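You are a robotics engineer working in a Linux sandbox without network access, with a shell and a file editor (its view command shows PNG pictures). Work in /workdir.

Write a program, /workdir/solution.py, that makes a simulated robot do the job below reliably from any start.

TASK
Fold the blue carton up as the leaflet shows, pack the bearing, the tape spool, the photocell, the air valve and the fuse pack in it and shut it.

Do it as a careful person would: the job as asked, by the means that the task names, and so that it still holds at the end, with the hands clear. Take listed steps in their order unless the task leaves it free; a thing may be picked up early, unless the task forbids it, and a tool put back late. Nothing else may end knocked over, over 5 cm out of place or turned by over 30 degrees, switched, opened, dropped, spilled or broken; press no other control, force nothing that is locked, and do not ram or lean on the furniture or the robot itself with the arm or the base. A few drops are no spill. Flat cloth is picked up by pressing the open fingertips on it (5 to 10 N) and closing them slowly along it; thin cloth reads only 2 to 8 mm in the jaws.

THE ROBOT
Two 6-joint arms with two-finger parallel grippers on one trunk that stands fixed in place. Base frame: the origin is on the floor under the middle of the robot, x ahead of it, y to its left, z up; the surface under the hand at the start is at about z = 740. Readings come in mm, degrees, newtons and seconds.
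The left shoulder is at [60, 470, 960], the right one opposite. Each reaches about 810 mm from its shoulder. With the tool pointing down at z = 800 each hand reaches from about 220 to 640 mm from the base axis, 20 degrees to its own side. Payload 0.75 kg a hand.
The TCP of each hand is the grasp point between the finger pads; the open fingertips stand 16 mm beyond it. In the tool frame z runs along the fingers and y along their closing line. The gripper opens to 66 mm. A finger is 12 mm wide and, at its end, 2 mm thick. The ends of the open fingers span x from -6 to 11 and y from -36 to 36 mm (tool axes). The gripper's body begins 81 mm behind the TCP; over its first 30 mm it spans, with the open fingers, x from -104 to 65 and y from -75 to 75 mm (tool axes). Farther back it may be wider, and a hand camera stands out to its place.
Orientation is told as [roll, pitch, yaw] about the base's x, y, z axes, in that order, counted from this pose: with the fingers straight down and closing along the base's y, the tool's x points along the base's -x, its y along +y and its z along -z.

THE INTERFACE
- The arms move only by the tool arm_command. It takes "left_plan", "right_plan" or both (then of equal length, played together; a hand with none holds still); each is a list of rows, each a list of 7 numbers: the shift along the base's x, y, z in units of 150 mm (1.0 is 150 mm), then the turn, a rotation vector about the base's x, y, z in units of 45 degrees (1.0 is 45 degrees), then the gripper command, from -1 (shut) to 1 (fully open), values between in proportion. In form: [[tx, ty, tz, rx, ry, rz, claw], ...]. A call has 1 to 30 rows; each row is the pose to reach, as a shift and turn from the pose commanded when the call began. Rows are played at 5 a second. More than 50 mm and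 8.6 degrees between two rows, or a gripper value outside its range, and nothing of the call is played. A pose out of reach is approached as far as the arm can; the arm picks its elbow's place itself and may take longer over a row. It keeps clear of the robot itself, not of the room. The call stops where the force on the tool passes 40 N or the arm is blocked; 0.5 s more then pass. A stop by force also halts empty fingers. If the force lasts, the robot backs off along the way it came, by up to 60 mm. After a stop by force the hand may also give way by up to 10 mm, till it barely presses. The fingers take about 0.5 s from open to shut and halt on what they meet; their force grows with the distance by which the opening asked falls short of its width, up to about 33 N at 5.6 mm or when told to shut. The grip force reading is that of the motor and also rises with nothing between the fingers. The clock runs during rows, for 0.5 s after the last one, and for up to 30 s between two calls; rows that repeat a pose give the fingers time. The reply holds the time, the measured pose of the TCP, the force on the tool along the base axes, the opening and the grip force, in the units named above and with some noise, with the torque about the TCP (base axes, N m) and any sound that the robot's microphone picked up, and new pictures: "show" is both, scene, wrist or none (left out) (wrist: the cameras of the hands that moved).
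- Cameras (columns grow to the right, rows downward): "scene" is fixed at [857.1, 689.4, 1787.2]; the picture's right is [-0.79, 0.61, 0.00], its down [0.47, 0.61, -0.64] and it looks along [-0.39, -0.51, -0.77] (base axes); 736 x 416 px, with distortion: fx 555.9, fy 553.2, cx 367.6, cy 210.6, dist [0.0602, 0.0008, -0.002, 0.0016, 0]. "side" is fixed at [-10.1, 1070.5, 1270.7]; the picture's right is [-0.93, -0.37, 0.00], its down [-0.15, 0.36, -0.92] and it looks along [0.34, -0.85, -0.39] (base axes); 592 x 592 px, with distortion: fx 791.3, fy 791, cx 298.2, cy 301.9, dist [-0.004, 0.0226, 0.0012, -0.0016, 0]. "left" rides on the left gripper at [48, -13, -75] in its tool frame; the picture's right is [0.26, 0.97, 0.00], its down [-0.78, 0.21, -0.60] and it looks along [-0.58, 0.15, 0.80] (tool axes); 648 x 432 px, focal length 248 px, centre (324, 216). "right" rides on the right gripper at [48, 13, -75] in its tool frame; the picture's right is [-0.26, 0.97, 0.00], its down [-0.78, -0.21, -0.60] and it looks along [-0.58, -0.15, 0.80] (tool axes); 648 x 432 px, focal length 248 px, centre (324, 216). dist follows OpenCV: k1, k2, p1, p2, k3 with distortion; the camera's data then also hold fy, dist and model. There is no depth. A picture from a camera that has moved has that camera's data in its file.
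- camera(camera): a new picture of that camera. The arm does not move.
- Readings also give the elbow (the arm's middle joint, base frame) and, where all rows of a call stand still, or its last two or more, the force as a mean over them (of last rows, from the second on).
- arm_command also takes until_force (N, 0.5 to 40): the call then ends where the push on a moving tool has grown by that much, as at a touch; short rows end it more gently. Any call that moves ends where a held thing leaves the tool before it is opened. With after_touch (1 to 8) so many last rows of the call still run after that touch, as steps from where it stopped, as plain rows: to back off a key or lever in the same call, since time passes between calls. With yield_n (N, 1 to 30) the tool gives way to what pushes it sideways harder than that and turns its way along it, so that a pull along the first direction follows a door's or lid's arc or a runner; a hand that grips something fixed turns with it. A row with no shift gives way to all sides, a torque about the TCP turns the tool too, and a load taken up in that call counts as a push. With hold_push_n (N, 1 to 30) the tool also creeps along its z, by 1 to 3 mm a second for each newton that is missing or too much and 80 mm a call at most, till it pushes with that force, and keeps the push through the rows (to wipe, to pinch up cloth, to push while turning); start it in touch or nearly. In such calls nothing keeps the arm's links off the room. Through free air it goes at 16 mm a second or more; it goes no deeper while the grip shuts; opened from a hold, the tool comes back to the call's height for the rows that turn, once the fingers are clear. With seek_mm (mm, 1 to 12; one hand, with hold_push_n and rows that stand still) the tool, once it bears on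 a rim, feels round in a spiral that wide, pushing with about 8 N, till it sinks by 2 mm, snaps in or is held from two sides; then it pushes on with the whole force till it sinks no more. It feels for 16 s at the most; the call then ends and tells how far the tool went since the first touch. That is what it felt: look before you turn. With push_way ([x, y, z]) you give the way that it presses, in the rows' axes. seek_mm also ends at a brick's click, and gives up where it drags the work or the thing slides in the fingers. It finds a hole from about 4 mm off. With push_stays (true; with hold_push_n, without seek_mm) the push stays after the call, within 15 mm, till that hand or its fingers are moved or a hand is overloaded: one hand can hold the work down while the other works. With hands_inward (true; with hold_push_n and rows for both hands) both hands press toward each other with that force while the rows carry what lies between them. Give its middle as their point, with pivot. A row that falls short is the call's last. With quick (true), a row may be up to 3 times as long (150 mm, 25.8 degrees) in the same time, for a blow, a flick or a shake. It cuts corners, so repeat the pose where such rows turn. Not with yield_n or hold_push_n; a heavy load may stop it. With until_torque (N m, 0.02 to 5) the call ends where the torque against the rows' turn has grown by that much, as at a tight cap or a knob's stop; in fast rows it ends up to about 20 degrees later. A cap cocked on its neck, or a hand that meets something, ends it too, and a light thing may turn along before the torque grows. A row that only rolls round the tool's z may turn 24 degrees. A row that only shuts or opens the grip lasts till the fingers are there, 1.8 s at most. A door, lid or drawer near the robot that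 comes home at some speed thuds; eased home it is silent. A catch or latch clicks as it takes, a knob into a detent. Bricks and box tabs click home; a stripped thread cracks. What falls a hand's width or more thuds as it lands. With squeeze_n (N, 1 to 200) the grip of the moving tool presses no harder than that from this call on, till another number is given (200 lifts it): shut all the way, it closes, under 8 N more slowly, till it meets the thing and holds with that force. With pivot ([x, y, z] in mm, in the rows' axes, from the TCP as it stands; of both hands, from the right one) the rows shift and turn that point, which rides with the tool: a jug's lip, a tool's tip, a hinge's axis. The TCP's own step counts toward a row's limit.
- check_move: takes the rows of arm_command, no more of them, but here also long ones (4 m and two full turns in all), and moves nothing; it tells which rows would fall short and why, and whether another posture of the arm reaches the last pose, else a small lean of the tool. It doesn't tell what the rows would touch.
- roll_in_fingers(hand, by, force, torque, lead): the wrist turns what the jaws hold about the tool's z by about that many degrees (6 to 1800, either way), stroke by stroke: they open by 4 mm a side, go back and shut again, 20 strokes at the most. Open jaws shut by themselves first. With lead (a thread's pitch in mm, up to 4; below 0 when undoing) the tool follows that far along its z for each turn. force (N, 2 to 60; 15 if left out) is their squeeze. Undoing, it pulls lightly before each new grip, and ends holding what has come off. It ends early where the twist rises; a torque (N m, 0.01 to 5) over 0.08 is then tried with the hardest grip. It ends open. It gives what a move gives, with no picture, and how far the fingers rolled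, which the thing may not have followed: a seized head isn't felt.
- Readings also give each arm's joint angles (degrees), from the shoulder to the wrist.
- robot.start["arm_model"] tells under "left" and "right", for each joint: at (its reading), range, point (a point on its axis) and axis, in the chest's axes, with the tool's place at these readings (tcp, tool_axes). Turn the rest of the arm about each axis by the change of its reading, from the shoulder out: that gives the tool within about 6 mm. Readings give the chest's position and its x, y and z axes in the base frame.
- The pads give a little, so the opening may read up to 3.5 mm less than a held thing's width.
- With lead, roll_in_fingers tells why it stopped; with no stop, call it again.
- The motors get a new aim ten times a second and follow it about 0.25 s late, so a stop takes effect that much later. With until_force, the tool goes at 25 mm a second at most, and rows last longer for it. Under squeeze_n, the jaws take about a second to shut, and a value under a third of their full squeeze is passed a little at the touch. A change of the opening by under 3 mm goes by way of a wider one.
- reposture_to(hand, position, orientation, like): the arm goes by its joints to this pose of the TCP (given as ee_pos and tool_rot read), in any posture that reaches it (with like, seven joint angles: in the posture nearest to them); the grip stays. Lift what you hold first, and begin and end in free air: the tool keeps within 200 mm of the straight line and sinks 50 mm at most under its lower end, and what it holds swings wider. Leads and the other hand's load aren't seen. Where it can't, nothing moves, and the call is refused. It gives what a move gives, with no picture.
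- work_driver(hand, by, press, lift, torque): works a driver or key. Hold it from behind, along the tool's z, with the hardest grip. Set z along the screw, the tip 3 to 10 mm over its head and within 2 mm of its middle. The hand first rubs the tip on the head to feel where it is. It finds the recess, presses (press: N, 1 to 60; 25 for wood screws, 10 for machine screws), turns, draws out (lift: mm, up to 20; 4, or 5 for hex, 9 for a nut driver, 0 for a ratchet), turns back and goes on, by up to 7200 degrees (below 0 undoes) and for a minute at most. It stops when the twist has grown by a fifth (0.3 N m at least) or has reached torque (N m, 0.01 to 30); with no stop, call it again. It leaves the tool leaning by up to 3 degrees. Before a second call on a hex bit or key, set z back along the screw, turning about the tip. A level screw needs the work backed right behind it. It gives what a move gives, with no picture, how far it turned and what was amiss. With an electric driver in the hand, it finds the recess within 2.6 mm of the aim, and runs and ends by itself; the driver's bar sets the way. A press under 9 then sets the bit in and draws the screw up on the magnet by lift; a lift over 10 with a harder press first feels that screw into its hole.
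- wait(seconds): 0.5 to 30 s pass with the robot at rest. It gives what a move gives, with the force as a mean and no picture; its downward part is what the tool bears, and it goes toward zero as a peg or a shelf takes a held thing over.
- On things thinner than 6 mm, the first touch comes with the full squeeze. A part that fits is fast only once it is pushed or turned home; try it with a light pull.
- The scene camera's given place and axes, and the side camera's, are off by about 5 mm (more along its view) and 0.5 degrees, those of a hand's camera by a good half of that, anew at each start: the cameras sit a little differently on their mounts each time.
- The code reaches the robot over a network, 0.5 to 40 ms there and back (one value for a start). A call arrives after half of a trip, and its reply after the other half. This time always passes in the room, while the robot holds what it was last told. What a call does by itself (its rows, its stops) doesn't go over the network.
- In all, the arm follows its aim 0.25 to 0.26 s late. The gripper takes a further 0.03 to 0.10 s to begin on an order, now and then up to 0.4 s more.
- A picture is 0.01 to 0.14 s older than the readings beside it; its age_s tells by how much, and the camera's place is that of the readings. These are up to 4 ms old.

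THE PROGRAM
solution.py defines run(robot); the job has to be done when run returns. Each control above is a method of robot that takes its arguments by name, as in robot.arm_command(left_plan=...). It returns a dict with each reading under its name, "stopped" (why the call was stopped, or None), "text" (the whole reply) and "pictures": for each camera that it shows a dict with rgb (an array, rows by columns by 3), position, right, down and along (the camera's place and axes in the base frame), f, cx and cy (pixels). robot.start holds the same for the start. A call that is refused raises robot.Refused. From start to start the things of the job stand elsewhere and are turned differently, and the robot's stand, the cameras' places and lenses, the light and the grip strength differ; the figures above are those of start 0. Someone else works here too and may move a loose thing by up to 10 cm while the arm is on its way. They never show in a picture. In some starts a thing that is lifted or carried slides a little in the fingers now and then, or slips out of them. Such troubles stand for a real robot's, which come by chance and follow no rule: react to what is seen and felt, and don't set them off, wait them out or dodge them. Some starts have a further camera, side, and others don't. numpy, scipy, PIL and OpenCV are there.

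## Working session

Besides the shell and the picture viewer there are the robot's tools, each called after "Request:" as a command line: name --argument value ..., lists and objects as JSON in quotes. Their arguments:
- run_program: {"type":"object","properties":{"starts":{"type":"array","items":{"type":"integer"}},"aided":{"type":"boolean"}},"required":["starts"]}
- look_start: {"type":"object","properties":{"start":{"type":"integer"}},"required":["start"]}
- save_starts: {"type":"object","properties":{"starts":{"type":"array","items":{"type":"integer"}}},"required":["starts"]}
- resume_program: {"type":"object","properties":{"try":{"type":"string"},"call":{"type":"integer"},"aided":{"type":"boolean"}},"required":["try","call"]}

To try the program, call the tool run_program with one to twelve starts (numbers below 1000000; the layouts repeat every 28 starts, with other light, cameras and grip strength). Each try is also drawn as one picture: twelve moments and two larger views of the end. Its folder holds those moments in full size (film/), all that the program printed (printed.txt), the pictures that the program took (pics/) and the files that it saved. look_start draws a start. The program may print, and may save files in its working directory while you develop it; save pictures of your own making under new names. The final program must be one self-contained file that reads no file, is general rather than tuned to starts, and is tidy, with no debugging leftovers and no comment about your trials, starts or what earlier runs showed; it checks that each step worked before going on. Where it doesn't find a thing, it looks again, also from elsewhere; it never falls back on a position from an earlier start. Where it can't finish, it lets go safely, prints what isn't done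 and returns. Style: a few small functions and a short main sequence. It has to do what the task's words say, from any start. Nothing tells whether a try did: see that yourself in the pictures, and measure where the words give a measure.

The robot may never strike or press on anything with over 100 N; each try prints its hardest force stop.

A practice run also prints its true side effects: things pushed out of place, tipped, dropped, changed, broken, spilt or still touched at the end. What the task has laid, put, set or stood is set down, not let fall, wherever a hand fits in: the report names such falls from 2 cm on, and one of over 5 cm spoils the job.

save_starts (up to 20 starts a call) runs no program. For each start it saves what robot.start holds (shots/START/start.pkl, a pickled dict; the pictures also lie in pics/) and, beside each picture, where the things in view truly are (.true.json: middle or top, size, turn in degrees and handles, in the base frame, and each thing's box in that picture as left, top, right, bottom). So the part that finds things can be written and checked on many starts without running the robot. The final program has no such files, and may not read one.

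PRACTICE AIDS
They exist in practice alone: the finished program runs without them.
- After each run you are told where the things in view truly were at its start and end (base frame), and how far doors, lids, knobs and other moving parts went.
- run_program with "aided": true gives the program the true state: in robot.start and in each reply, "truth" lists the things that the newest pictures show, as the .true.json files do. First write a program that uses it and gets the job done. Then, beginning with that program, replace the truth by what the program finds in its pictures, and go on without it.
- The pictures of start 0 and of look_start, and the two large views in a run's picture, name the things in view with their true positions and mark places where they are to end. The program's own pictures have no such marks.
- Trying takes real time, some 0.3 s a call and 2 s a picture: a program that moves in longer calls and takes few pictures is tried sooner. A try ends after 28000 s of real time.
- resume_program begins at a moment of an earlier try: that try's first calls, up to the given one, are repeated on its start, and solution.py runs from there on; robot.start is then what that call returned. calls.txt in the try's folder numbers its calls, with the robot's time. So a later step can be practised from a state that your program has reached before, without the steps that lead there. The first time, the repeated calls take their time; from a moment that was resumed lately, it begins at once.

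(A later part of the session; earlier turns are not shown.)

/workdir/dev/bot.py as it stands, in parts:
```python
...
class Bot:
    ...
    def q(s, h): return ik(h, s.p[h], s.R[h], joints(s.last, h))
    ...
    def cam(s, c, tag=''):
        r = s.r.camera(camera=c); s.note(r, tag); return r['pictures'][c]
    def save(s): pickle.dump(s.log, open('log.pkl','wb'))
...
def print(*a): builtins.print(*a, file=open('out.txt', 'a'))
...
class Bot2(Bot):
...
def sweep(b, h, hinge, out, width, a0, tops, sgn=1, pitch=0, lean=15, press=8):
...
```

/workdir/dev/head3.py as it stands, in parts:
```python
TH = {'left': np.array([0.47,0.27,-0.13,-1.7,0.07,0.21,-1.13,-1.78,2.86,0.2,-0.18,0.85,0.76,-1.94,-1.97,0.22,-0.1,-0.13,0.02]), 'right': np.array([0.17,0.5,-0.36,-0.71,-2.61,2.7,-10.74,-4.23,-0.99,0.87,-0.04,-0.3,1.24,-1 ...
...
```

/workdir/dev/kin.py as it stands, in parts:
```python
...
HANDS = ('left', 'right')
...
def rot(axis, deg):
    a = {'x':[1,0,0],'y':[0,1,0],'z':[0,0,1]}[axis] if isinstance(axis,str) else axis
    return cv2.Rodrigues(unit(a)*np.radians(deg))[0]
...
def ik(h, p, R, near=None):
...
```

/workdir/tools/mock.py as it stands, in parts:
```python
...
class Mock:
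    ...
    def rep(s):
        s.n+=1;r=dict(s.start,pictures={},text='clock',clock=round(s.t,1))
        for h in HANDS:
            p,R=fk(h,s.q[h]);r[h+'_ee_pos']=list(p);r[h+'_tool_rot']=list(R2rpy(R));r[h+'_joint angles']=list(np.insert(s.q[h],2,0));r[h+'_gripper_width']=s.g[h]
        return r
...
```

```bash
cd /workdir; ls; ls dev tools runs; cat mk.sh out.sh; cat dev/kin.py
```

```text
dev
mk.sh
out.sh
pics
runs
shots
solution.py
start0
tmp
tools
dev:
base.py
bot.py
e1.py
e10.py
e11.py
e2.py
e3.py
e4.py
e5.py
e6.py
e7.py
e8.py
e9.py
head3.py
kin.py

runs:
003_start0
004_start15
004_start3
005_start3
006_start3
007_start3
008_start3
009_start3
010_start3
011_start3
012_start3
013_start3
014_start3
015_start3
016_start3
017_start3
018_start3
019_start3
020_start3
021_start3
022_start3
023_start3
024_start3
025_start3
026_start3
027_start3

tools:
ba.py
calfit.py
carve.py
errm.py
frc.py
geo.py
jdump.py
jfit.py
lip.py
mock.py
mont.py
nl.py
pv.py
trk.py
cd /workdir; cat dev/kin.py dev/bot.py dev/head3.py dev/$1.py > solution.py; python3 tools/mock.py 3
cd /workdir; R=$(ls -d runs/* | tail -1); echo $R; cat $R/out.txt | cut -c1-200 | tail -${1:-60}; date
import pickle, time
import numpy as np, cv2
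from scipy.spatial.transform import Rotation as Rot
from scipy.optimize import least_squares
np.set_printoptions(precision=1, suppress=True, linewidth=200)
HANDS = ('left', 'right')
SIDE = {'left': 1, 'right': -1}
R0 = np.diag([-1., 1., -1.])
def rpy2R(rpy): return Rot.from_euler('xyz', rpy, degrees=True).as_matrix() @ R0
def R2rpy(R): return Rot.from_matrix(R @ R0).as_euler('xyz', degrees=True)
def unit(v):
    v = np.asarray(v, float); return v/np.linalg.norm(v, axis=-1, keepdims=True)
def rot(axis, deg):
    a = {'x':[1,0,0],'y':[0,1,0],'z':[0,0,1]}[axis] if isinstance(axis,str) else axis
    return cv2.Rodrigues(unit(a)*np.radians(deg))[0]
def rv(R): return np.degrees(Rot.from_matrix(R).as_rotvec())
def vr(v): return cv2.Rodrigues(np.radians(np.asarray(v, float)))[0]
FLANGE = np.diag([1., 1., 1.])
LIM = np.array([[-175,175],[-104,70],[2,178],[-175,175],[-105,126],[-175,175.]])
def chain(h, q):
    """joint points, joint axes, TCP and tool axes"""
    s = SIDE[h]; p = np.array([60., 470*s, 960]); R = np.eye(3); P = []; A = []
    for a, ax, d in zip(q, ([0,0,-s],[0,1,0],[0,1,0],[0,0,-s],[0,1,0],[0,0,-s]), ([0,0,0],[59.55,0,300],[0,0,200],[0,0,100],[0,0,104.7],[0,0,95])):
        P.append(p); A.append(R@ax); R = R@rot(ax, a); p = p+R@d
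    return np.array(P), np.array(A), p, R
def fk(h, q): return chain(h, q)[2:]
def ik(h, p, R, near=None):
    s = SIDE[h]; w = p-199.7*R[:,2]-[60, 470*s, 960]
    a, b, d = np.hypot(59.55, 300), 300., np.linalg.norm(w)
    if d > a+b-0.5: return None
    off = np.degrees(np.arctan2(59.55, 300)); head = np.degrees(np.arctan2(w[1], w[0]))
    q2 = np.degrees(np.arccos(w[2]/d)-np.arccos((a*a+d*d-b*b)/(2*a*d)))-off
    q3 = 180-np.degrees(np.arccos((a*a+b*b-d*d)/(2*a*b)))+off
    M = (rot('z', head)@rot('y', q2+q3)).T@R
    q5 = np.degrees(np.arccos(np.clip(M[2,2],-1,1))); q4 = np.degrees(np.arctan2(M[1,2], M[0,2])); q6 = np.degrees(np.arctan2(M[2,1], -M[2,0]))
    wrap = lambda x: (x+180) % 360-180
    Q = np.array([[-s*head, q2, q3, -s*q4, q5, -s*q6], [-s*head, q2, q3, wrap(-s*q4+180), -q5, wrap(-s*q6+180)]])
    return Q[0] if near is None else Q[np.argmin(np.abs(Q-near).sum(1))]
def joints(r, h): return np.delete(np.array(r[h+'_joint angles'], float), 2)
def grav(h, q):
    P, A, p, R = chain(h, q); t = np.zeros(6)
    for c, f in (((P[1]+P[2])/2, 2), ((P[2]+P[4])/2, 3), (P[4]+R[:,2]*100-R[:,0]*12, 6)):
        t[:f] += (np.cross(c-P[:f], [0,0,-0.8*9.81e-3])*A[:f]).sum(1)
    return t
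def true_fk(h, q, th):
    P, A, p, R = chain(h, q+th[:6])
    p = p+unit(P[2]-P[1])*th[11]+unit(P[4]-P[2])*th[12]
    T = vr([th[9], th[10], 0])
    return P[0]+th[6:9]+T@(p-P[0]), T@R
def true_ik(h, p, R, th, near=None):
    p1, R1 = p, R
    for i in range(3):
        q = ik(h, p1, R1, near)
        if q is None: return None
        q = q-th[:6]; p2, R2 = true_fk(h, q, th); p1 = p1+p-p2; R1 = R@R2.T@R1
    return q
def true_pose(h, q, p, R, th):
    (p0, R1), (p1, R2) = fk(h, q), true_fk(h, q, th)
    return p+p1-p0, R2@R1.T@R
def true_cam(h, c, q, p, R, th):
    pt, Rt = true_pose(h, q, p, R, th); d = dict(c)
    d['position'] = pt+Rt@(R.T@(c['position']-p)+th[13:16]); M = Rt@vr(th[16:19])@R.T
    for k in ('right','down','along'): d[k] = M@c[k]
    return d
def box(x, y, z): return np.array([(a, b, c) for a in x for b in y for c in z], float)
def hand_parts(h, g):
    f = np.vstack([box((-1.5,9.5),(0,2),(16,)), box((-26,20),(0,22),(-48,)), box((-26,26),(0,22),(-57,))]); c = box((-20,20),(0,28),(-57,-81))
    d405 = box((-22,22),(-22,22),(-14,14))@rot('y', 25).T+[-84,0,-114]
    return [(k+[0,g/2,0])*[1,s,1] for k in (f, c) for s in (1,-1)]+[box((-22,22),(-75,75),(-81,-100)), box((32,65),np.array([-16,16])-13*SIDE[h],(-68,-100)), d405, box((-60,30),(-25,25),(-95,-140)), box((-30,30),(-30,30),(-140,-220))]
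```

```bash
cd /workdir; cat dev/bot.py; cat dev/head3.py; cat dev/e11.py; cat tools/mock.py
```

```text
class Stop(Exception): pass
class Bot:
    def __init__(s, robot):
        s.r = robot; s.last = robot.start; s.log = []
        s.p = {h: np.array(s.last[h+'_ee_pos'], float) for h in HANDS}
        s.R = {h: rpy2R(s.last[h+'_tool_rot']) for h in HANDS}
        s.g = {h: s.last[h+'_gripper_width'] for h in HANDS}
        s.T = {}; s.n = -1
        s.note(s.last, 'start')
    def note(s, r, tag):
        s.n += 1
        for t in r.get('truth', []) or []: s.T[t['name']] = t
        s.log.append(dict(tag=tag, r=r, last=s.last, p={h:v.copy() for h,v in s.p.items()}, R={h:v.copy() for h,v in s.R.items()}))
    def q(s, h): return ik(h, s.p[h], s.R[h], joints(s.last, h))
    def line(s, h, way, step=30, turn=7):
        rows = []; p0, R1, g0 = s.p[h], s.R[h], s.g[h]
        for p, R, g in way:
            p = p0 if p is None else np.array(p, float); R = R1 if R is None else R; g = g0 if g is None else g
            w = rv(R@R1.T); n = max(1, int(np.ceil(np.linalg.norm(p-p0)/step)), int(np.ceil(np.linalg.norm(w)/turn)))
            rows += [(p0+(p-p0)*k/n, vr(w*k/n)@R1, g) for k in range(1, n+1)]
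            p0, R1, g0 = p, R, g
        return rows
    def swing(s, h, p, R, g=None):
        q0 = s.q(h); q1 = ik(h, np.array(p, float), R); g = s.g[h] if g is None else g
        for n in range(1, 200):
            P = [fk(h, q0+(q1-q0)*k/n) for k in range(n+1)]
            if all(np.linalg.norm(a[0]-b[0]) < 40 and np.linalg.norm(rv(a[1]@b[1].T)) < 8 for a, b in zip(P, P[1:])): break
        return [(p, R, g) for p, R in P[1:]]
    def play(s, tag='', quiet=False, **kw):
        rows = {h: kw.pop(h) for h in HANDS if h in kw}
        n = max(map(len, rows.values()))
        for h, L in rows.items():
            rows[h] = L+[L[-1]]*(n-len(L))
            for p, R, g in L:
                if ik(h, p, R) is None: raise Exception(f'unreachable {tag} {h} {p}')
        for i in range(0, n, 30):
            plans = {}
            for h, L in rows.items():
                plans[h+'_plan'] = [[*map(float,(p-s.p[h])/150), *map(float, rv(R@s.R[h].T)/45), float(np.clip(g/33-1,-1,1))] for p, R, g in L[i:i+30]]
                s.p[h], s.R[h], s.g[h] = L[i:i+30][-1]
            s.last = s.r.arm_command(**plans, **kw)
            s.note(s.last, tag)
            if s.last['stopped']: break
        r = s.last
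        for h in rows:
            if not quiet: print(s.n, tag, h[0], 't', r['clock'], 'cmd', s.p[h], 'err', np.array(r[h+'_ee_pos'])-s.p[h], rv(rpy2R(r[h+'_tool_rot'])@s.R[h].T), 'F', r[h+'_ft_force'], 'w', r[h+'_gripper_width'], r['stopped'] or '')
        s.extra(r)
        return r
    def extra(s, r):
        for l in r['text'].split('\n'):
            if not l.startswith(('clock','left_','right_','chest','left joints allow','right joints allow')): 
                print('   !!', l[:250])
                if 'out of reach' in l or 'stopped in' in l: raise Stop(l)
    def cam(s, c, tag=''):
        r = s.r.camera(camera=c); s.note(r, tag); return r['pictures'][c]
    def save(s): pickle.dump(s.log, open('log.pkl','wb'))
    def repose(s, h, p, R):
        s.last = s.r.reposture_to(hand=h, position=[float(v) for v in p], orientation=[float(v) for v in R2rpy(R)], like=[float(v) for v in np.insert(ik(h, np.array(p, float), R), 2, 0)])
        s.p[h], s.R[h] = np.array(p, float), R; s.note(s.last, 'repose'); s.extra(s.last)
        r = s.last; print(s.n, 'repose', h, r['clock'], np.array(r[h+'_ee_pos'])-s.p[h], rv(rpy2R(r[h+'_tool_rot'])@s.R[h].T))
import builtins
def print(*a): builtins.print(*a, file=open('out.txt', 'a'))
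TIP = np.array([4, 0, 16.])
KP = np.radians([75, 275, 290, 76, 160, 10.4])
def tool(head, tilt, roll=0): return rot('z', head)@rot('y', -tilt)@R0@rot('z', roll)
class Bot2(Bot):
    def __init__(s, robot, th):
        super().__init__(robot); s.th = th
        s.qd = {h: joints(s.last, h) for h in HANDS}; s.dir = {h: np.zeros(6) for h in HANDS}
        s.F = {h: np.zeros(3) for h in HANDS}; s.bias = {h: np.zeros(6) for h in HANDS}
        s.data = {h: [] for h in HANDS}; s.pt = {h: TIP for h in HANDS}
    def feats(s, h, q, d):
        t = grav(h, q); return np.stack([np.ones(6), t, -d, -d*abs(t)], 1)
    def coef(s, h):
        m = np.array([[0,0,.11,0],[.1,.11,.15,.08],[.1,.11,.15,.1],[0,.55,.23,0],[0,.55,.2,0],[0,0,.2,0]]); sd = np.array([.15,.05,.12,.03])
        out = []
        for j in range(6):
            X = np.array([x[j] for x, e in s.data[h] if abs(x[j,2]) > .95]).reshape(-1,4); y = np.array([e[j] for x, e in s.data[h] if abs(x[j,2]) > .95])
            out.append(m[j]+np.linalg.solve(X.T@X/.12**2+np.diag(sd**-2.), X.T@(y-X@m[j])/.12**2))
        return np.array(out)
    def aim(s, h):
        p, R = true_fk(h, s.qd[h], s.th[h]); return p+R@s.pt[h], R
    def tip(s, h):
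        p, R = true_pose(h, joints(s.last, h), np.array(s.last[h+'_ee_pos']), rpy2R(s.last[h+'_tool_rot']), s.th[h]); return p+R@s.pt[h], R
    def solve(s, h, p, R, near=None):
        q = true_ik(h, np.asarray(p, float)-R@s.pt[h], R, s.th[h], near)
        if q is None or (q < LIM[:,0]).any() or (q > LIM[:,1]).any(): raise Exception(f'unreachable {h} {p} {q}')
        return q
    def path(s, h, way, step=20, turn=6):
        rows = []; (p0, R1), g0, F0, q = s.aim(h), s.g[h], s.F[h], s.qd[h]
        for w in way:
            p, R, g, F = (list(w)+[None]*4)[:4]
            p = p0 if p is None else np.array(p, float); R = R1 if R is None else R; g = g0 if g is None else g; F = F0 if F is None else np.array(F, float)
            w = rv(R@R1.T); n = max(1, int(np.ceil(np.linalg.norm(p-p0)/step)), int(np.ceil(np.linalg.norm(w)/turn)))
            for k in range(1, n+1):
                q = s.solve(h, p0+(p-p0)*k/n, vr(w*k/n)@R1, q); rows.append((q, g0+(g-g0)*k/n, F0+(F-F0)*k/n))
            p0, R1, g0, F0 = p, R, g, F
        return rows
    def fly(s, h, p, R, g=None):
        q0, q1 = s.qd[h], s.solve(h, p, R); g = s.g[h] if g is None else g
        for n in range(1, 200):
            P = [fk(h, q0+(q1-q0)*k/n) for k in range(n+1)]
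            if all(np.linalg.norm(a[0]-b[0]) < 25 and np.linalg.norm(rv(a[1]@b[1].T)) < 6 for a, b in zip(P, P[1:])): break
        return [(q0+(q1-q0)*k/n, g, np.zeros(3)) for k in [*range(1, n), n-.4, n-.1, n]]
    def go(s, tag='', free=False, **kw):
        rows = {h: kw.pop(h) for h in HANDS if h in kw}; out = {}
        for h, L in rows.items():
            C = s.coef(h); out[h] = []; prev = (s.p[h], s.R[h])
            for q, g, F in L:
                s.dir[h] = np.clip(s.dir[h]+(q-s.qd[h])/.1, -1, 1); s.qd[h] = q; s.F[h] = F
                P, A, p, R = chain(h, q)
                p, R = fk(h, q-(s.feats(h, q, s.dir[h])*C).sum(1)+s.bias[h]+np.cross(A, p+R@s.pt[h]-P)@F/1000/KP)
                if np.linalg.norm(p-prev[0]) > 48 or np.linalg.norm(rv(R@prev[1].T)) > 8.4: out[h].append(((p+prev[0])/2, vr(rv(R@prev[1].T)/2)@prev[1], g))
                out[h].append((p, R, g)); prev = (p, R)
        r = s.play(tag, True, **out, **kw)
        for h in rows:
            if free: s.data[h].append((s.feats(h, s.qd[h], s.dir[h]), joints(r, h)-s.q(h)))
            print(s.n, tag, h[0], 'tip', s.C.T@(s.tip(h)[0]-s.c), 'err', s.C.T@(s.tip(h)[0]-s.aim(h)[0]), 'F', s.C.T@r[h+'_ft_force'], 'dq', (joints(r, h)-s.q(h))[[0]], 'w', r[h+'_gripper_width'], r[h+'_gripper_force'], r['stopped'] or '', s.angles(r) if r['pictures'] else '')
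        return r
    def angles(s, r):
        o = []
        for t in r.get('truth', []):
            k = ''.join(w[0] for w in t['name'][12:].split())
            if 'now' in t and abs(t['now']-s.said.get(k, 0)) > .7: s.said[k] = t['now']; o.append(f"{k}={t['now']}")
            if t['name'] == 'blue carton' and s.said.get(k) != (v := [int(x) for x in t['centre']+[t['yaw'], t['tilt']]]): s.said[k] = v; o.append(str(v))
        return ' '.join(o)
    said = {}
    c = np.zeros(3); C = np.eye(3)
    def W(s, *p): return s.c+s.C@np.array(p, float)
    def locate(s):
        if type(s.r).__name__ == 'Mock': s.c = np.array([405,50,740.]); s.yaw = 180; s.C = rot('z', 180); return
        for c in ('scene',): s.T = {}; s.cam(c)
        x, y, th = flatpose({k: t for k, t in s.T.items() if t.get('centre', [0,0,999])[2] < 742.5}); s.c = np.array([x, y, 740]); s.yaw = np.degrees(th); s.C = rot('z', s.yaw); print('pose', s.c, s.yaw)
CEN={'right front ear':(120.4,-107.5),'left front ear':(-120.4,-107.5),'right back ear':(120.4,105.2),'left back ear':(-120.4,105.2),'right side':(120.7,0),'left side':(-120.7,0),'front wall':(0,-105.7),'wall top':(0,-133.1),'inner wall':(0,-160.2),'lid':(0,206.3),'right lid wing':(110.5,209.3),'left lid wing':(-110.5,209.3),'lid flap':(0,302.4),'back wall':(0,105.7),'':(0,0)}
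def flatpose(T):
    A=[];B=[]
    for k,v in CEN.items():
        n=('blue carton '+k).strip()
        if n in T: A.append(v);B.append(T[n]['centre'][:2])
    A=np.array(A);B=np.array(B);a=A-A.mean(0);b=B-B.mean(0)
    th=np.arctan2((a[:,0]*b[:,1]-a[:,1]*b[:,0]).sum(),(a*b).sum())
    R=np.array([[np.cos(th),-np.sin(th)],[np.sin(th),np.cos(th)]])
    return (*(B.mean(0)-R@A.mean(0)),th)
def settle(b, h, n=2):
    for i in range(n):
        e = b.qd[h]-joints(b.last, h)
        if np.linalg.norm(b.tip(h)[0]-b.aim(h)[0]) < .6: break
        b.bias[h] = b.bias[h]+e; b.dir[h] = np.where(abs(e) > .06, np.sign(e), b.dir[h])
        b.go('settle', **{h: b.path(h, [()])})
def ang(b, name): return b.T['blue carton '+name]['now']
def crease(b, h, hinge, out, width, angles=(35,), press=17, sgn=1, inset=10, pitch=0, dip=2, sq=15, fa=5):
    """hinge: carton xy; out: carton direction in degrees"""
    u = b.C@rot('z', out)[:,0]; ax = np.cross(u, [0,0,1]); H = b.W(*hinge, 3)
    R1 = tool(b.yaw+out+90*sgn, pitch); s = np.sign(R1[:,1]@u); R = rot(ax, -dip)@R1
    g = min(66, width+inset+3.5); g1 = width-1; P = H-u*inset+[0,0,1]
    T = TIP+[5.5*np.sign(pitch),0,0]; b.pt[h] = T-[0, s*g/2, 0]
    b.go('above', True, **{h: b.fly(h, P+[0,0,30], R, g)})
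    b.go('down', **{h: b.path(h, [(P,), (), (None,None,None,[0,0,-press/2]), (None,None,None,[0,0,-press])], 8)})
    b.go('pinch', **{h: b.path(h, [(P-u*1.7,None,g1),(),(),(),(None,None,None,[0,0,-press]-u*fa),(),()], 8)}, show='wrist', squeeze_n=sq)
    b.pt[h] = T-[0, s*b.last[h+'_gripper_width']/2, 0]
    for i, a in enumerate(angles):
        b.go(f'turn{a}', **{h: b.path(h, [(None, rot(ax, a)@R1)], 8, 1.4)}, show='wrist')
        if b.last[h+'_gripper_force'] < 3: break
    b.go('open', **{h: b.path(h, [(None,None,None,[0,0,-5]),(b.aim(h)[0]+[0,0,5],None,None,[0,0,0]),(None,None,66),(),(b.aim(h)[0]+[0,0,50],),(None,R)])}, show='wrist', squeeze_n=200)
def sweep(b, h, hinge, out, width, a0, tops, sgn=1, pitch=0, lean=15, press=8):
    u = b.C@rot('z', out)[:,0]; z = np.array([0,0,1.]); ax = np.cross(u, z); H = b.W(*hinge, 2.5)
    R1 = tool(b.yaw+out+90*sgn, pitch); s = np.sign(R1[:,1]@u)
    b.pt[h] = TIP+[5.5*np.sign(pitch), s*33, 0]
    d = lambda a: u*np.cos(np.radians(a))+z*np.sin(np.radians(a))
    def at(a):
        t = np.interp(a, [50, 110], [lean, 0]); k = min(14, width*d(a0)[2]-2)
        return H+width*d(a)+1.5*d(a-90)-k*d(max(a, 90-t)), rot(ax, -t)@R1
    p, R = at(a0)
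    b.go('above', True, **{h: b.fly(h, p+u*8+z*45, R, 66)})
    b.go('behind', **{h: b.path(h, [(p+u*8,), (p,)], 8)})
    for top in tops:
        b.go(f'sweep{top}', **{h: b.path(h, [at(a) for a in np.linspace(a0, top, int(abs(top-a0)/8)+2)], 8)}, show='wrist'); a0 = top
    if press: b.go('press', **{h: b.path(h, [(None,None,None,[0,0,-press]),()])}, show='wrist')
    b.go('back', **{h: b.path(h, [(None,None,None,[0,0,0])]+[at(a) for a in np.linspace(a0, a0/2, 6)]+[(at(a0/2)[0]+u*5+z*40,)], 8)}, show='wrist')
def hold(b, h, xy, R, f=14):
    b.pt[h] = TIP
    b.go('above', True, **{h: b.fly(h, b.W(*xy,70), R, 0)})
    b.go('hold', **{h: b.path(h, [(b.W(*xy,5),), (), (None,None,None,[0,0,-f/2]), (None,None,None,[0,0,-f])], 10)})
def unhold(b, h, up=80):
    b.go('up', **{h: b.path(h, [(None,None,None,[0,0,0]), (b.aim(h)[0]+[0,0,up],)], 15)})
def ang(b, name): return b.T.get('blue carton '+name, {'now':0})['now']
def drag(b, c1, yaw1):
    pts = {'left': (0,-40), 'right': (0,200)}; Rs = {'left': tool(-50,10), 'right': tool(50,10)}
    for h in HANDS: b.pt[h] = TIP+[5.5,0,0]
    b.go('above', True, **{h: b.fly(h, b.W(*pts[h],40), Rs[h], 20) for h in HANDS})
    b.go('down', **{h: b.path(h, [(b.W(*pts[h],4.5),),(),(None,None,None,[0,0,-5])], 8) for h in HANDS})
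    goal = {h: b.tip(h)[0]-b.W(*pts[h],0)+[*c1,740]+rot('z',yaw1)@[*pts[h],0] for h in HANDS}
    for i in range(3):
        d = {h: (goal[h]-b.tip(h)[0])*[1,1,0] for h in HANDS}
        b.go('drag', **{h: b.path(h, [(b.aim(h)[0]+d[h],),(),()], 6) for h in HANDS})
    b.go('relax', **{h: b.path(h, [(b.tip(h)[0],),(),(None,None,None,[0,0,0]),(b.tip(h)[0]+[0,0,70],)], 12) for h in HANDS})
    b.locate()
TH = {'left': np.array([0.47,0.27,-0.13,-1.7,0.07,0.21,-1.13,-1.78,2.86,0.2,-0.18,0.85,0.76,-1.94,-1.97,0.22,-0.1,-0.13,0.02]), 'right': np.array([0.17,0.5,-0.36,-0.71,-2.61,2.7,-10.74,-4.23,-0.99,0.87,-0.04,-0.3,1.24,-1.31,2.64,1.44,-0.,-0.4,-0.04])}
POSE = (396.4561572899876, 20.18982315325648, 3.0117955613839142)
def run(robot):
    b = Bot2(robot, TH); b.c = np.array([*POSE[:2], 740]); b.yaw = yaw = np.degrees(POSE[2]); b.C = C = rot('z', yaw); W = b.W; L, R = HANDS
    def rub(xy, z, N, Fs):
        b.pt[L] = TIP; p = W(*xy, z); t = unit(np.cross([0,0,1], p-[60,470,p[2]]))
        b.go('above', True, left=b.fly(L, p+[0,0,30], tool(-50,0), 0))
        b.go('press', left=b.path(L, [(p,),(),(None,None,None,[0,0,-N]),()], 8))
        for F in Fs: b.go(f'rub{F}', left=b.path(L, [(None,None,None,[0,0,-N]+t*f) for f in np.linspace(b.F[L]@t, F, 8)]+[(),()]))
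        b.go('up', left=b.path(L, [(b.tip(L)[0],None,None,[0,0,-N]),(),(None,None,None,[0,0,0]),(p+[0,0,40],)]))
    try:
        for h in HANDS: b.repose(h, [400, 350*SIDE[h], 1000], rpy2R([0,0,0])); b.qd[h] = b.q(h)
        drag(b, (405,50), 180)
        hold(b, R, (-20,45), tool(70,40), 20)
        rub((60,-60), 4, 6, (3,8,-8))
        unhold(b, R); b.go('away', True, right=b.fly(R, [350,-250,900], tool(40,0))); b.locate()
        rub((0,-10), 4, 10, (3,10,-10)); b.locate()
        for dip in (2.4, 2.5, 2.4, 2.3, 2.2):
            a = ang(b, 'right side')
            crease(b, L, (96.5,-30), 0, 48.2*np.cos(np.radians(a)), dip=dip, inset=13)
            b.c[:2] = b.T['blue carton']['centre'][:2] if type(robot).__name__ != 'Mock' else b.c[:2]
            if ang(b, 'right side') > 18: break
        hold(b, R, (-20,45), tool(70,40), 20)
        sweep(b, L, (96.5,-45), 0, 46.5, max(ang(b, 'right side'), 7), (30,45,60,75,90,105,120,140,160,180), pitch=25, lean=20)
        b.cam('side')
    except Stop: pass
    finally:
        b.save()
import sys,os,pickle;sys.path[:0]=['/workdir/tools','/workdir/dev']
from kin import *
import geo,runpy
from scipy.optimize import nnls
def dist(A,B):
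    D=(A[:,None]-B[None]).reshape(-1,3);w=nnls(np.vstack([D.T,np.full(len(D),1e4)]),[0,0,0,1e4])[0];return np.linalg.norm(w@D)
def check(q,g,n,seen):
    H={h:[P@fk(h,q[h])[1].T+fk(h,q[h])[0] for P in hand_parts(h,g[h])] for h in HANDS};m=[]
    for h in HANDS:
        for i,P in enumerate(H[h]):
            if P[:,0].min()<185 and dist(P,box((0,172),(-600,600),(790,833)))<8: m.append(f'{h} {i} platform')
            if i>1 and P[:,2].min()<715: m.append(f'{h} {i} table')
    for i,A in enumerate(H['left']):
        for j,B in enumerate(H['right']):
            if (A.min(0)<B.max(0)+12).all() and (B.min(0)<A.max(0)+12).all() and dist(A,B)<12: m.append(f'hands {i} {j}')
    for k in m:
        if k not in seen: seen.add(k);print('MOCK call',n,k)
SEEN=set()
class Mock:
    class Refused(Exception): pass
    def __init__(s,n):
        s.start=pickle.load(open(f'/workdir/shots/{n}/start.pkl','rb'));s.start['truth']=list(geo.truth(n).values())
        s.q={h:joints(s.start,h) for h in HANDS};s.g={h:66 for h in HANDS};s.t=0;s.n=0
    def rep(s):
        s.n+=1;r=dict(s.start,pictures={},text='clock',clock=round(s.t,1))
        for h in HANDS:
            p,R=fk(h,s.q[h]);r[h+'_ee_pos']=list(p);r[h+'_tool_rot']=list(R2rpy(R));r[h+'_joint angles']=list(np.insert(s.q[h],2,0));r[h+'_gripper_width']=s.g[h]
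        return r
    def arm_command(s,**k):
        n=len(k.get('left_plan') or k['right_plan']);tr={h:[(s.q[h],s.g[h])]*n for h in HANDS}
        for h in HANDS:
            if h+'_plan' in k:
                p,R=fk(h,s.q[h]);pp,RR=p,R;n=len(k[h+'_plan'])
                for i,w in enumerate(np.array(k[h+'_plan'])):
                    p1,R1=p+w[:3]*150,vr(w[3:6]*45)@R
                    assert np.linalg.norm(p1-pp)<=50 and np.linalg.norm(rv(R1@RR.T))<=8.6
                    q=ik(h,p1,R1,s.q[h]);pp,RR=p1,R1
                    if abs(q-s.q[h]).max()>22 or q[2]<22: print('MOCK call',s.n+1,h,'jump/stretch',s.q[h],q)
                    s.q[h]=q;s.g[h]=(w[6]+1)*33;tr[h][i]=(q,s.g[h])
        seen=SEEN
        for i in range(n): check({h:tr[h][i][0] for h in HANDS},{h:tr[h][i][1] for h in HANDS},s.n+1,seen)
        s.t+=n*.2+.5;return s.rep()
    def reposture_to(s,hand,position,orientation,like):
        s.q[hand]=ik(hand,np.array(position),rpy2R(orientation));return s.rep()
    def wait(s,seconds): return s.rep()
    def camera(s,camera): s.n+=1;return s.start
os.chdir('/workdir/tmp');open('out.txt','w');m=Mock(int(sys.argv[1]));runpy.run_path('/workdir/solution.py')['run'](m);print('ok',m.n,'calls',m.t,'s')
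```

```bash
cd /workdir; ls start0/pics pics tmp | head -80; cat shots/3/pics/*scene*.true.json | head -c 6000
```

```text
pics:

start0/pics:
000_left.json
000_left.png
000_right.json
000_right.png
000_scene.json
000_scene.png
000_side.json
000_side.png

tmp:
a.png
blank_raw.png
cal.pkl
cal2.pkl
jd.npy
log.pkl
m.png
out.txt
th.pkl
{"time_s": 0.0, "things": [{"name": "blue carton", "centre": [396.0, 20.0, 741.0], "size": [193.0, 163.0, 3.0], "yaw": 173.0, "tilt": 0, "foot_top_z": [740.0, 743.0], "box": [282, 215, 377, 291]}, {"name": "bearing", "centre": [374.0, 360.0, 749.0], "size": [47.0, 47.0, 18.0], "yaw": -137.0, "tilt": 0, "foot_top_z": [740.0, 758.0], "box": [410, 341, 434, 366]}, {"name": "blue carton inside", "top": [396.0, 19.0, 743.0], "size": [166.0, 126.0], "yaw": 173.0}, {"name": "tape spool", "centre": [529.0, 282.0, 749.0], "size": [54.0, 54.0, 18.0], "yaw": 66.0, "tilt": 0, "foot_top_z": [740.0, 758.0], "box": [326, 350, 352, 380]}, {"name": "photocell", "centre": [266.0, 235.0, 749.0], "size": [60.0, 32.0, 19.0], "yaw": -103.0, "tilt": 0, "foot_top_z": [740.0, 759.0], "box": [413, 273, 434, 299]}, {"name": "air valve", "centre": [468.0, -368.0, 750.0], "size": [78.0, 26.0, 21.0], "yaw": -5.0, "tilt": 0, "foot_top_z": [740.0, 761.0], "box": [226, 162, 256, 180]}, {"name": "fuse pack", "centre": [299.0, -407.0, 749.0], "size": [60.0, 40.0, 19.0], "yaw": -82.0, "tilt": 0, "foot_top_z": [740.0, 759.0], "box": [276, 134, 297, 153]}, {"name": "blue carton right front ear", "centre": [291.0, 142.0, 741.0], "handles": [[298.0, 164.0, 741.0]], "moves": "turns", "axis": [0.99, -0.13, 0.0], "pivot": [286.0, 114.0, 741.0], "now": -0.0, "shut_open": [90.0, 0.0], "box": [378, 252, 401, 277]}, {"name": "blue carton front wall", "centre": [410.0, 125.0, 741.0], "moves":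 "turns", "axis": [0.99, -0.13, 0.0], "pivot": [407.0, 101.0, 741.0], "now": -0.0, "shut_open": [90.0, 0.0], "box": [306, 259, 388, 308]}, {"name": "blue carton wall top", "centre": [414.0, 152.0, 741.0], "moves": "turns", "axis": [0.99, -0.13, 0.0], "pivot": [413.0, 149.0, 741.0], "now": -0.0, "shut_open": [90.0, 0.0], "box": [315, 274, 387, 310]}, {"name": "blue carton inner wall", "centre": [417.0, 179.0, 741.0], "handles": [[419.0, 195.0, 741.0]], "moves": "turns", "axis": [0.99, -0.13, 0.0], "pivot": [414.0, 156.0, 741.0], "now": 0.0, "shut_open": [90.0, 0.0], "box": [316, 277, 396, 326]}, {"name": "blue carton right side", "centre": [277.0, 36.0, 741.0], "moves": "turns", "axis": [0.13, 0.99, 0.0], "pivot": [301.0, 33.0, 741.0], "now": 0.0, "shut_open": [90.0, 0.0], "box": [350, 210, 393, 258]}, {"name": "blue carton right lid wing", "centre": [260.0, -173.0, 741.0], "handles": [[245.0, -182.0, 741.0]], "moves": "turns", "axis": [0.13, 0.99, 0.0], "pivot": [278.0, -172.0, 741.0], "now": 0.0, "shut_open": [90.0, 0.0], "box": [321, 171, 346, 203]}, {"name": "blue carton lid", "centre": [370.0, -184.0, 741.0], "moves": "turns", "axis": [-0.99, 0.13, 0.0], "pivot": [380.0, -108.0, 741.0], "now": 0.0, "shut_open": [90.0, 0.0], "box": [261, 170, 340, 227]}, {"name": "blue carton back wall", "centre": [383.0, -85.0, 741.0], "moves": "turns", "axis": [-0.99, 0.13, 0.0], "pivot": [386.0, -61.0, 741.0], "now": -0.0, "shut_open": [90.0, 0.0], "box": [277, 203, 349, 241]}, {"name": "blue carton right back ear", "centre": [263.0, -68.0, 741.0], "handles": [[265.0, -89.0, 741.0]], "moves": "turns", "axis": [-0.99, 0.13, 0.0], "pivot": [266.0, -42.0, 741.0], "now": 0.0, "shut_open": [90.0, 0.0], "box": [343, 198, 364, 215]}]}
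```

View /workdir/start0/pics/000_scene.png

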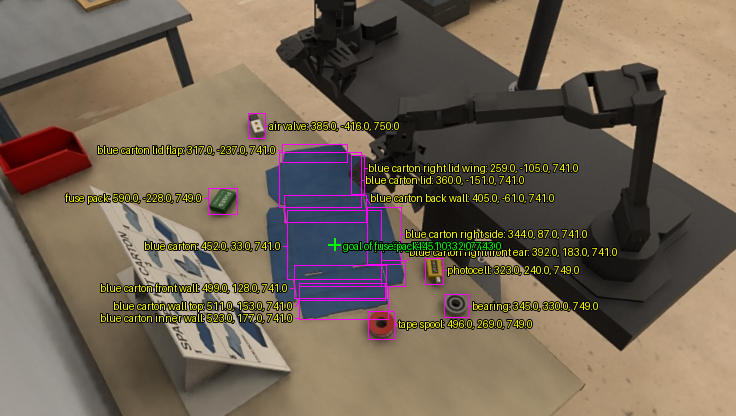

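```bash
cd /workdir; sed -n 30,45p runs/027_start3/calls.txt | cut -c1-150; grep -n "^3[5-9] \|^4[0-9] " runs/027_start3/out.txt | cut -c1-200; ls runs/027_start3
cat > tools/st.py <<'E'
import pickle,sys,numpy as np
L=pickle.load(open(f'/workdir/runs/{sys.argv[1]}/log.pkl','rb'));e=L[int(sys.argv[2])]
print('STATE =',dict(p={h:v.tolist() for h,v in e['p'].items()},R={h:v.tolist() for h,v in e['R'].items()}))
E
python3 tools/st.py 027_start3 39
```

```text
30 58.4 s arm_command
31 64.3 s arm_command
32 67.9 s arm_command
33 69.0 s arm_command
34 70.9 s arm_command
35 72.8 s arm_command
36 78.7 s arm_command
37 82.3 s arm_command
38 85.8 s arm_command
39 88.3 s arm_command
40 90.4 s arm_command
41 92.1 s arm_command
41:35 pinch l tip [ 81.3 -30.2   4. ] err [-0.5 -0.2 -0. ] F [ 9.  -5.6 21.5] dq [1.6] w 59.1 12.4  
42:36 turn35 l tip [ 83.5 -30.9   1.8] err [-0.9 -0.9 -2.1] F [ 9.3 -4.3 17.6] dq [1.6] w 48.8 5.8  [418, 42, 741, 178, 0] rs=46.1
43:37 open l tip [ 89.1 -26.   53.2] err [ 4.6  4.  -0.7] F [-5.1  7.7 -4.2] dq [-0.] w 65.8 0.0  [424, 39, 741, 177, 0] rs=18.5
44:38 above r tip [-16.6  44.8  69.4] err [ 3.4 -0.2 -0.6] F [5.4 6.4 1.9] dq [0.] w 0.0 25.9  
45:39 hold r tip [-19.5  43.4   6.4] err [ 0.5 -1.6  1.4] F [ 4.3  7.1 25.4] dq [0.1] w 0.0 26.0  
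46:40 above l tip [144.7 -45.3  48.5] err [ 0.  -0.3 -0.4] F [-4.5  5.8 -2.8] dq [0.] w 65.8 0.0  
calls.txt
film
film.png
log.pkl
out.txt
pics
printed.txt
solution.py
STATE = {'p': {'left': [298.5288781050779, 68.3363502077847, 822.1475712918731], 'right': [433.05805398082225, -20.714272797265572, 731.7050834317167]}, 'R': {'left': [[0.04145644027744903, 0.9984116404773163, 0.03815179837066603], [0.9980645174486618, -0.039610114275938, -0.04794014869622802], [-0.04635280541123277, 0.040065384141934585, -0.9981213265049831]], 'right': [[-0.24056979814162568, -0.9586828479299132, 0.15183336032337588], [-0.7674570830781197, 0.28364147563728603, 0.5749409873469856], [-0.5942523015145347, 0.021787849441684073, -0.8039835146079707]]}}
```

```bash
cd /workdir; python3 tools/st.py 027_start3 39 > dev/e12.py; cat >> dev/e12.py <<'E'
def run(robot):
    b = Bot2(robot, TH); b.c = np.array([424, 39, 740.]); b.yaw = yaw = 177; b.C = C = rot('z', yaw); W = b.W; L, R = HANDS
    for h in HANDS:
        b.p[h] = np.array(STATE['p'][h]); b.R[h] = np.array(STATE['R'][h])
        if type(robot).__name__ == 'Mock': robot.q[h] = ik(h, b.p[h], b.R[h]); b.last = robot.rep()
        b.qd[h] = b.q(h)
    b.g[R] = 0
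    try:
        sweep(b, L, (96.5,-45), 0, 46.5, 18.5, (30,45,60,75,90,105,120,140,160,180), pitch=25, lean=12, press=12)
        b.cam('side')
    except Stop: pass
    finally:
        b.save()
E
sh mk.sh e12
```

```text
ok 17 calls 20.8 s
```

Request:
resume_program --try "027_start3" --call 39 --aided true

```text
start 3: the program ran to its end; ended at 110 s after 15 calls; force stops 0; side effects: kit box is still touched; picture: runs/028_start3/film.png
truly, at the start (base frame, mm): blue carton middle [396.0, 20.0, 741.0], turned 173.0 degrees; bearing middle [374.0, 360.0, 749.0], turned -137.0 degrees; blue carton inside top [396.0, 19.0, 743.0], turned 173.0 degrees; tape spool middle [529.0, 282.0, 749.0], turned 66.0 degrees; photocell middle [266.0, 235.0, 749.0], turned -103.0 degrees; air valve middle [468.0, -368.0, 750.0], turned -5.0 degrees; fuse pack middle [299.0, -407.0, 749.0], turned -82.0 degrees; blue carton right front ear middle [291.0, 142.0, 741.0], turned to -0.0 degrees (shut 90.0, open 0.0); blue carton front wall middle [410.0, 125.0, 741.0], turned to -0.0 degrees (shut 90.0, open 0.0); blue carton wall top middle [414.0, 152.0, 741.0], turned to -0.0 degrees (shut 90.0, open 0.0); blue carton inner wall middle [417.0, 179.0, 741.0], turned to 0.0 degrees (shut 90.0, open 0.0); blue carton right side middle [277.0, 36.0, 741.0], turned to 0.0 degrees (shut 90.0, open 0.0); blue carton right lid wing middle [260.0, -173.0, 741.0], turned to 0.0 degrees (shut 90.0, open 0.0); blue carton lid middle [370.0, -184.0, 741.0], turned to 0.0 degrees (shut 90.0, open 0.0); blue carton back wall middle [383.0, -85.0, 741.0], turned to -0.0 degrees (shut 90.0, open 0.0); blue carton right back ear middle [263.0, -68.0, 741.0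], turned to 0.0 degrees (shut 90.0, open 0.0)
truly, at the end (base frame, mm): blue carton middle [428.0, 39.0, 741.0], turned 177.0 degrees; bearing middle [374.0, 360.0, 749.0], turned -137.0 degrees; blue carton inside top [428.0, 37.0, 743.0], turned 177.0 degrees; tape spool middle [529.0, 282.0, 749.0], turned 66.0 degrees; photocell middle [266.0, 235.0, 749.0], turned -103.0 degrees; air valve middle [468.0, -368.0, 750.0], turned -5.0 degrees; fuse pack middle [299.0, -407.0, 749.0], turned -82.0 degrees; blue carton back wall middle [422.0, -67.0, 742.0], turned to 0.3 degrees (shut 90.0, open 0.0); blue carton right side middle [330.0, 44.0, 766.0], turned to 86.0 degrees (shut 90.0, open 0.0); blue carton right front ear middle [317.0, 146.0, 764.0], turned to -37.7 degrees (shut 90.0, open 0.0); blue carton left side middle [548.0, 32.0, 742.0], turned to 0.3 degrees (shut 90.0, open 0.0); blue carton left back ear middle [542.0, -73.0, 742.0], turned to 0.2 degrees (shut 90.0, open 0.0); blue carton right back ear middle [308.0, -54.0, 764.0], turned to -37.7 degrees (shut 90.0, open 0.0); blue carton front wall middle [433.0, 145.0, 742.0], turned to 0.4 degrees (shut 90.0, open 0.0); blue carton wall top middle [435.0, 172.0, 742.0], turned to -0.0 degrees (shut 90.0, open 0.0); blue carton lid middle [416.0, -167.0, 742.0], turned to -0.3 degrees (shut 90.0, open 0.0)
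truly, parts that move: blue carton right front ear turns from 90 (shut) to 0 (open) degrees: -0 at the start, -75.9 to -0 on the way, -37.7 at the end; blue carton front wall turns from 90 (shut) to 0 (open) degrees: -0 at the start, -0 to 0.4 on the way, 0.4 at the end; blue carton wall top turns from 90 (shut) to 0 (open) degrees: -0 at the start, -0 to -0 on the way, -0 at the end; blue carton inner wall turns from 90 (shut) to 0 (open) degrees: 0 at the start, 0 to 0 on the way, 0 at the end; blue carton right side turns from 90 (shut) to 0 (open) degrees: 0 at the start, 0 to 160.6 on the way, 86 at the end; blue carton right lid wing turns from 90 (shut) to 0 (open) degrees: 0 at the start, 0 to 0.3 on the way, 0.3 at the end; blue carton lid turns from 90 (shut) to 0 (open) degrees: 0 at the start, -0.3 to 0 on the way, -0.3 at the end; blue carton back wall turns from 90 (shut) to 0 (open) degrees: -0 at the start, -0 to 0.3 on the way, 0.3 at the end
```

```bash
cd /workdir; sh out.sh
```

```text
runs/028_start3
1 above l tip [147.5 -44.7  47.1] err [ 1.1  0.3 -1.2] F [-4.4  5.7 -3.8] dq [0.4] w 65.8 0.0  
2 behind l tip [138.5 -46.2   2.9] err [ 0.1 -1.2 -0.5] F [ 4.2 -4.6  2.5] dq [0.2] w 66.0 0.6  
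3 sweep30 l tip [136.6 -45.6   8.2] err [ 1.8 -0.6 -3.8] F [ 1.3  0.8 -5.3] dq [0.3] w 66.0 0.8  [424, 40, 741, 177, 0] rs=24.4
4 sweep45 l tip [132.8 -45.3  16.5] err [ 5.2 -0.3 -4.2] F [ 2.9  1.4 -7.1] dq [0.8] w 66.0 1.3  [425, 41, 741, 177, 0] rs=34.6
5 sweep60 l tip [127.3 -45.6  24.4] err [ 8.6 -0.6 -3.9] F [ 7.3 -4.1 -0.5] dq [1.] w 66.0 0.2  rs=46.2
6 sweep75 l tip [120.  -43.8  29. ] err [11.7  1.2 -4.1] F [10.3 -7.5  3. ] dq [1.5] w 66.0 0.5  rs=57.3
7 sweep90 l tip [107.8 -42.   33.1] err [ 9.8  3.  -1.9] F [ 9.  -4.6  3.4] dq [1.4] w 66.0 0.3  rs=73.5
8 sweep105 l tip [ 97.2 -41.   33.7] err [ 7.7  4.  -0.6] F [ 9.1 -5.2  3.7] dq [1.] w 66.0 0.8  rs=88.5
9 sweep120 l tip [ 91.9 -39.1  31.2] err [10.4  5.9 -0.2] F [11.3 -6.   5.8] dq [1.4] w 66.0 0.2  rs=97.4
10 sweep140 l tip [ 78.1 -38.9  25.8] err [5.5 6.1 1.2] F [ 9.  -4.7  5.6] dq [1.] w 66.0 0.5  rs=127.6
11 sweep160 l tip [ 72.6 -38.4  20.9] err [6.1 6.6 5.9] F [12.7 -9.1 14.6] dq [0.9] w 66.0 0.7  rs=141.8 rfe=-13.3 rbe=-13.3
12 sweep180 l tip [ 70.1 -37.4  17.7] err [ 6.2  7.6 13.7] F [ 15.8 -13.8  26.2] dq [0.9] w 66.0 0.4  [425, 40, 741, 177, 0] rs=148.5 rfe=-31.5 rbe=-31.4
13 press l tip [ 67.4 -37.6  12.7] err [3.5 7.4 8.7] F [11.2 -8.8 28. ] dq [0.7] w 66.0 0.5  rs=160.6 rfe=-75.9 rbe=-75.9
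14 back l tip [101.9 -46.4  90.1] err [-1.1 -1.4 -0.9] F [ 0.2 -0.8 -5.3] dq [-0.3] w 65.8 0.1  [428, 39, 741, 177, 0] rs=86.0 rfe=-37.7 rbe=-37.7
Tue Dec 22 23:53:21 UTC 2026
```

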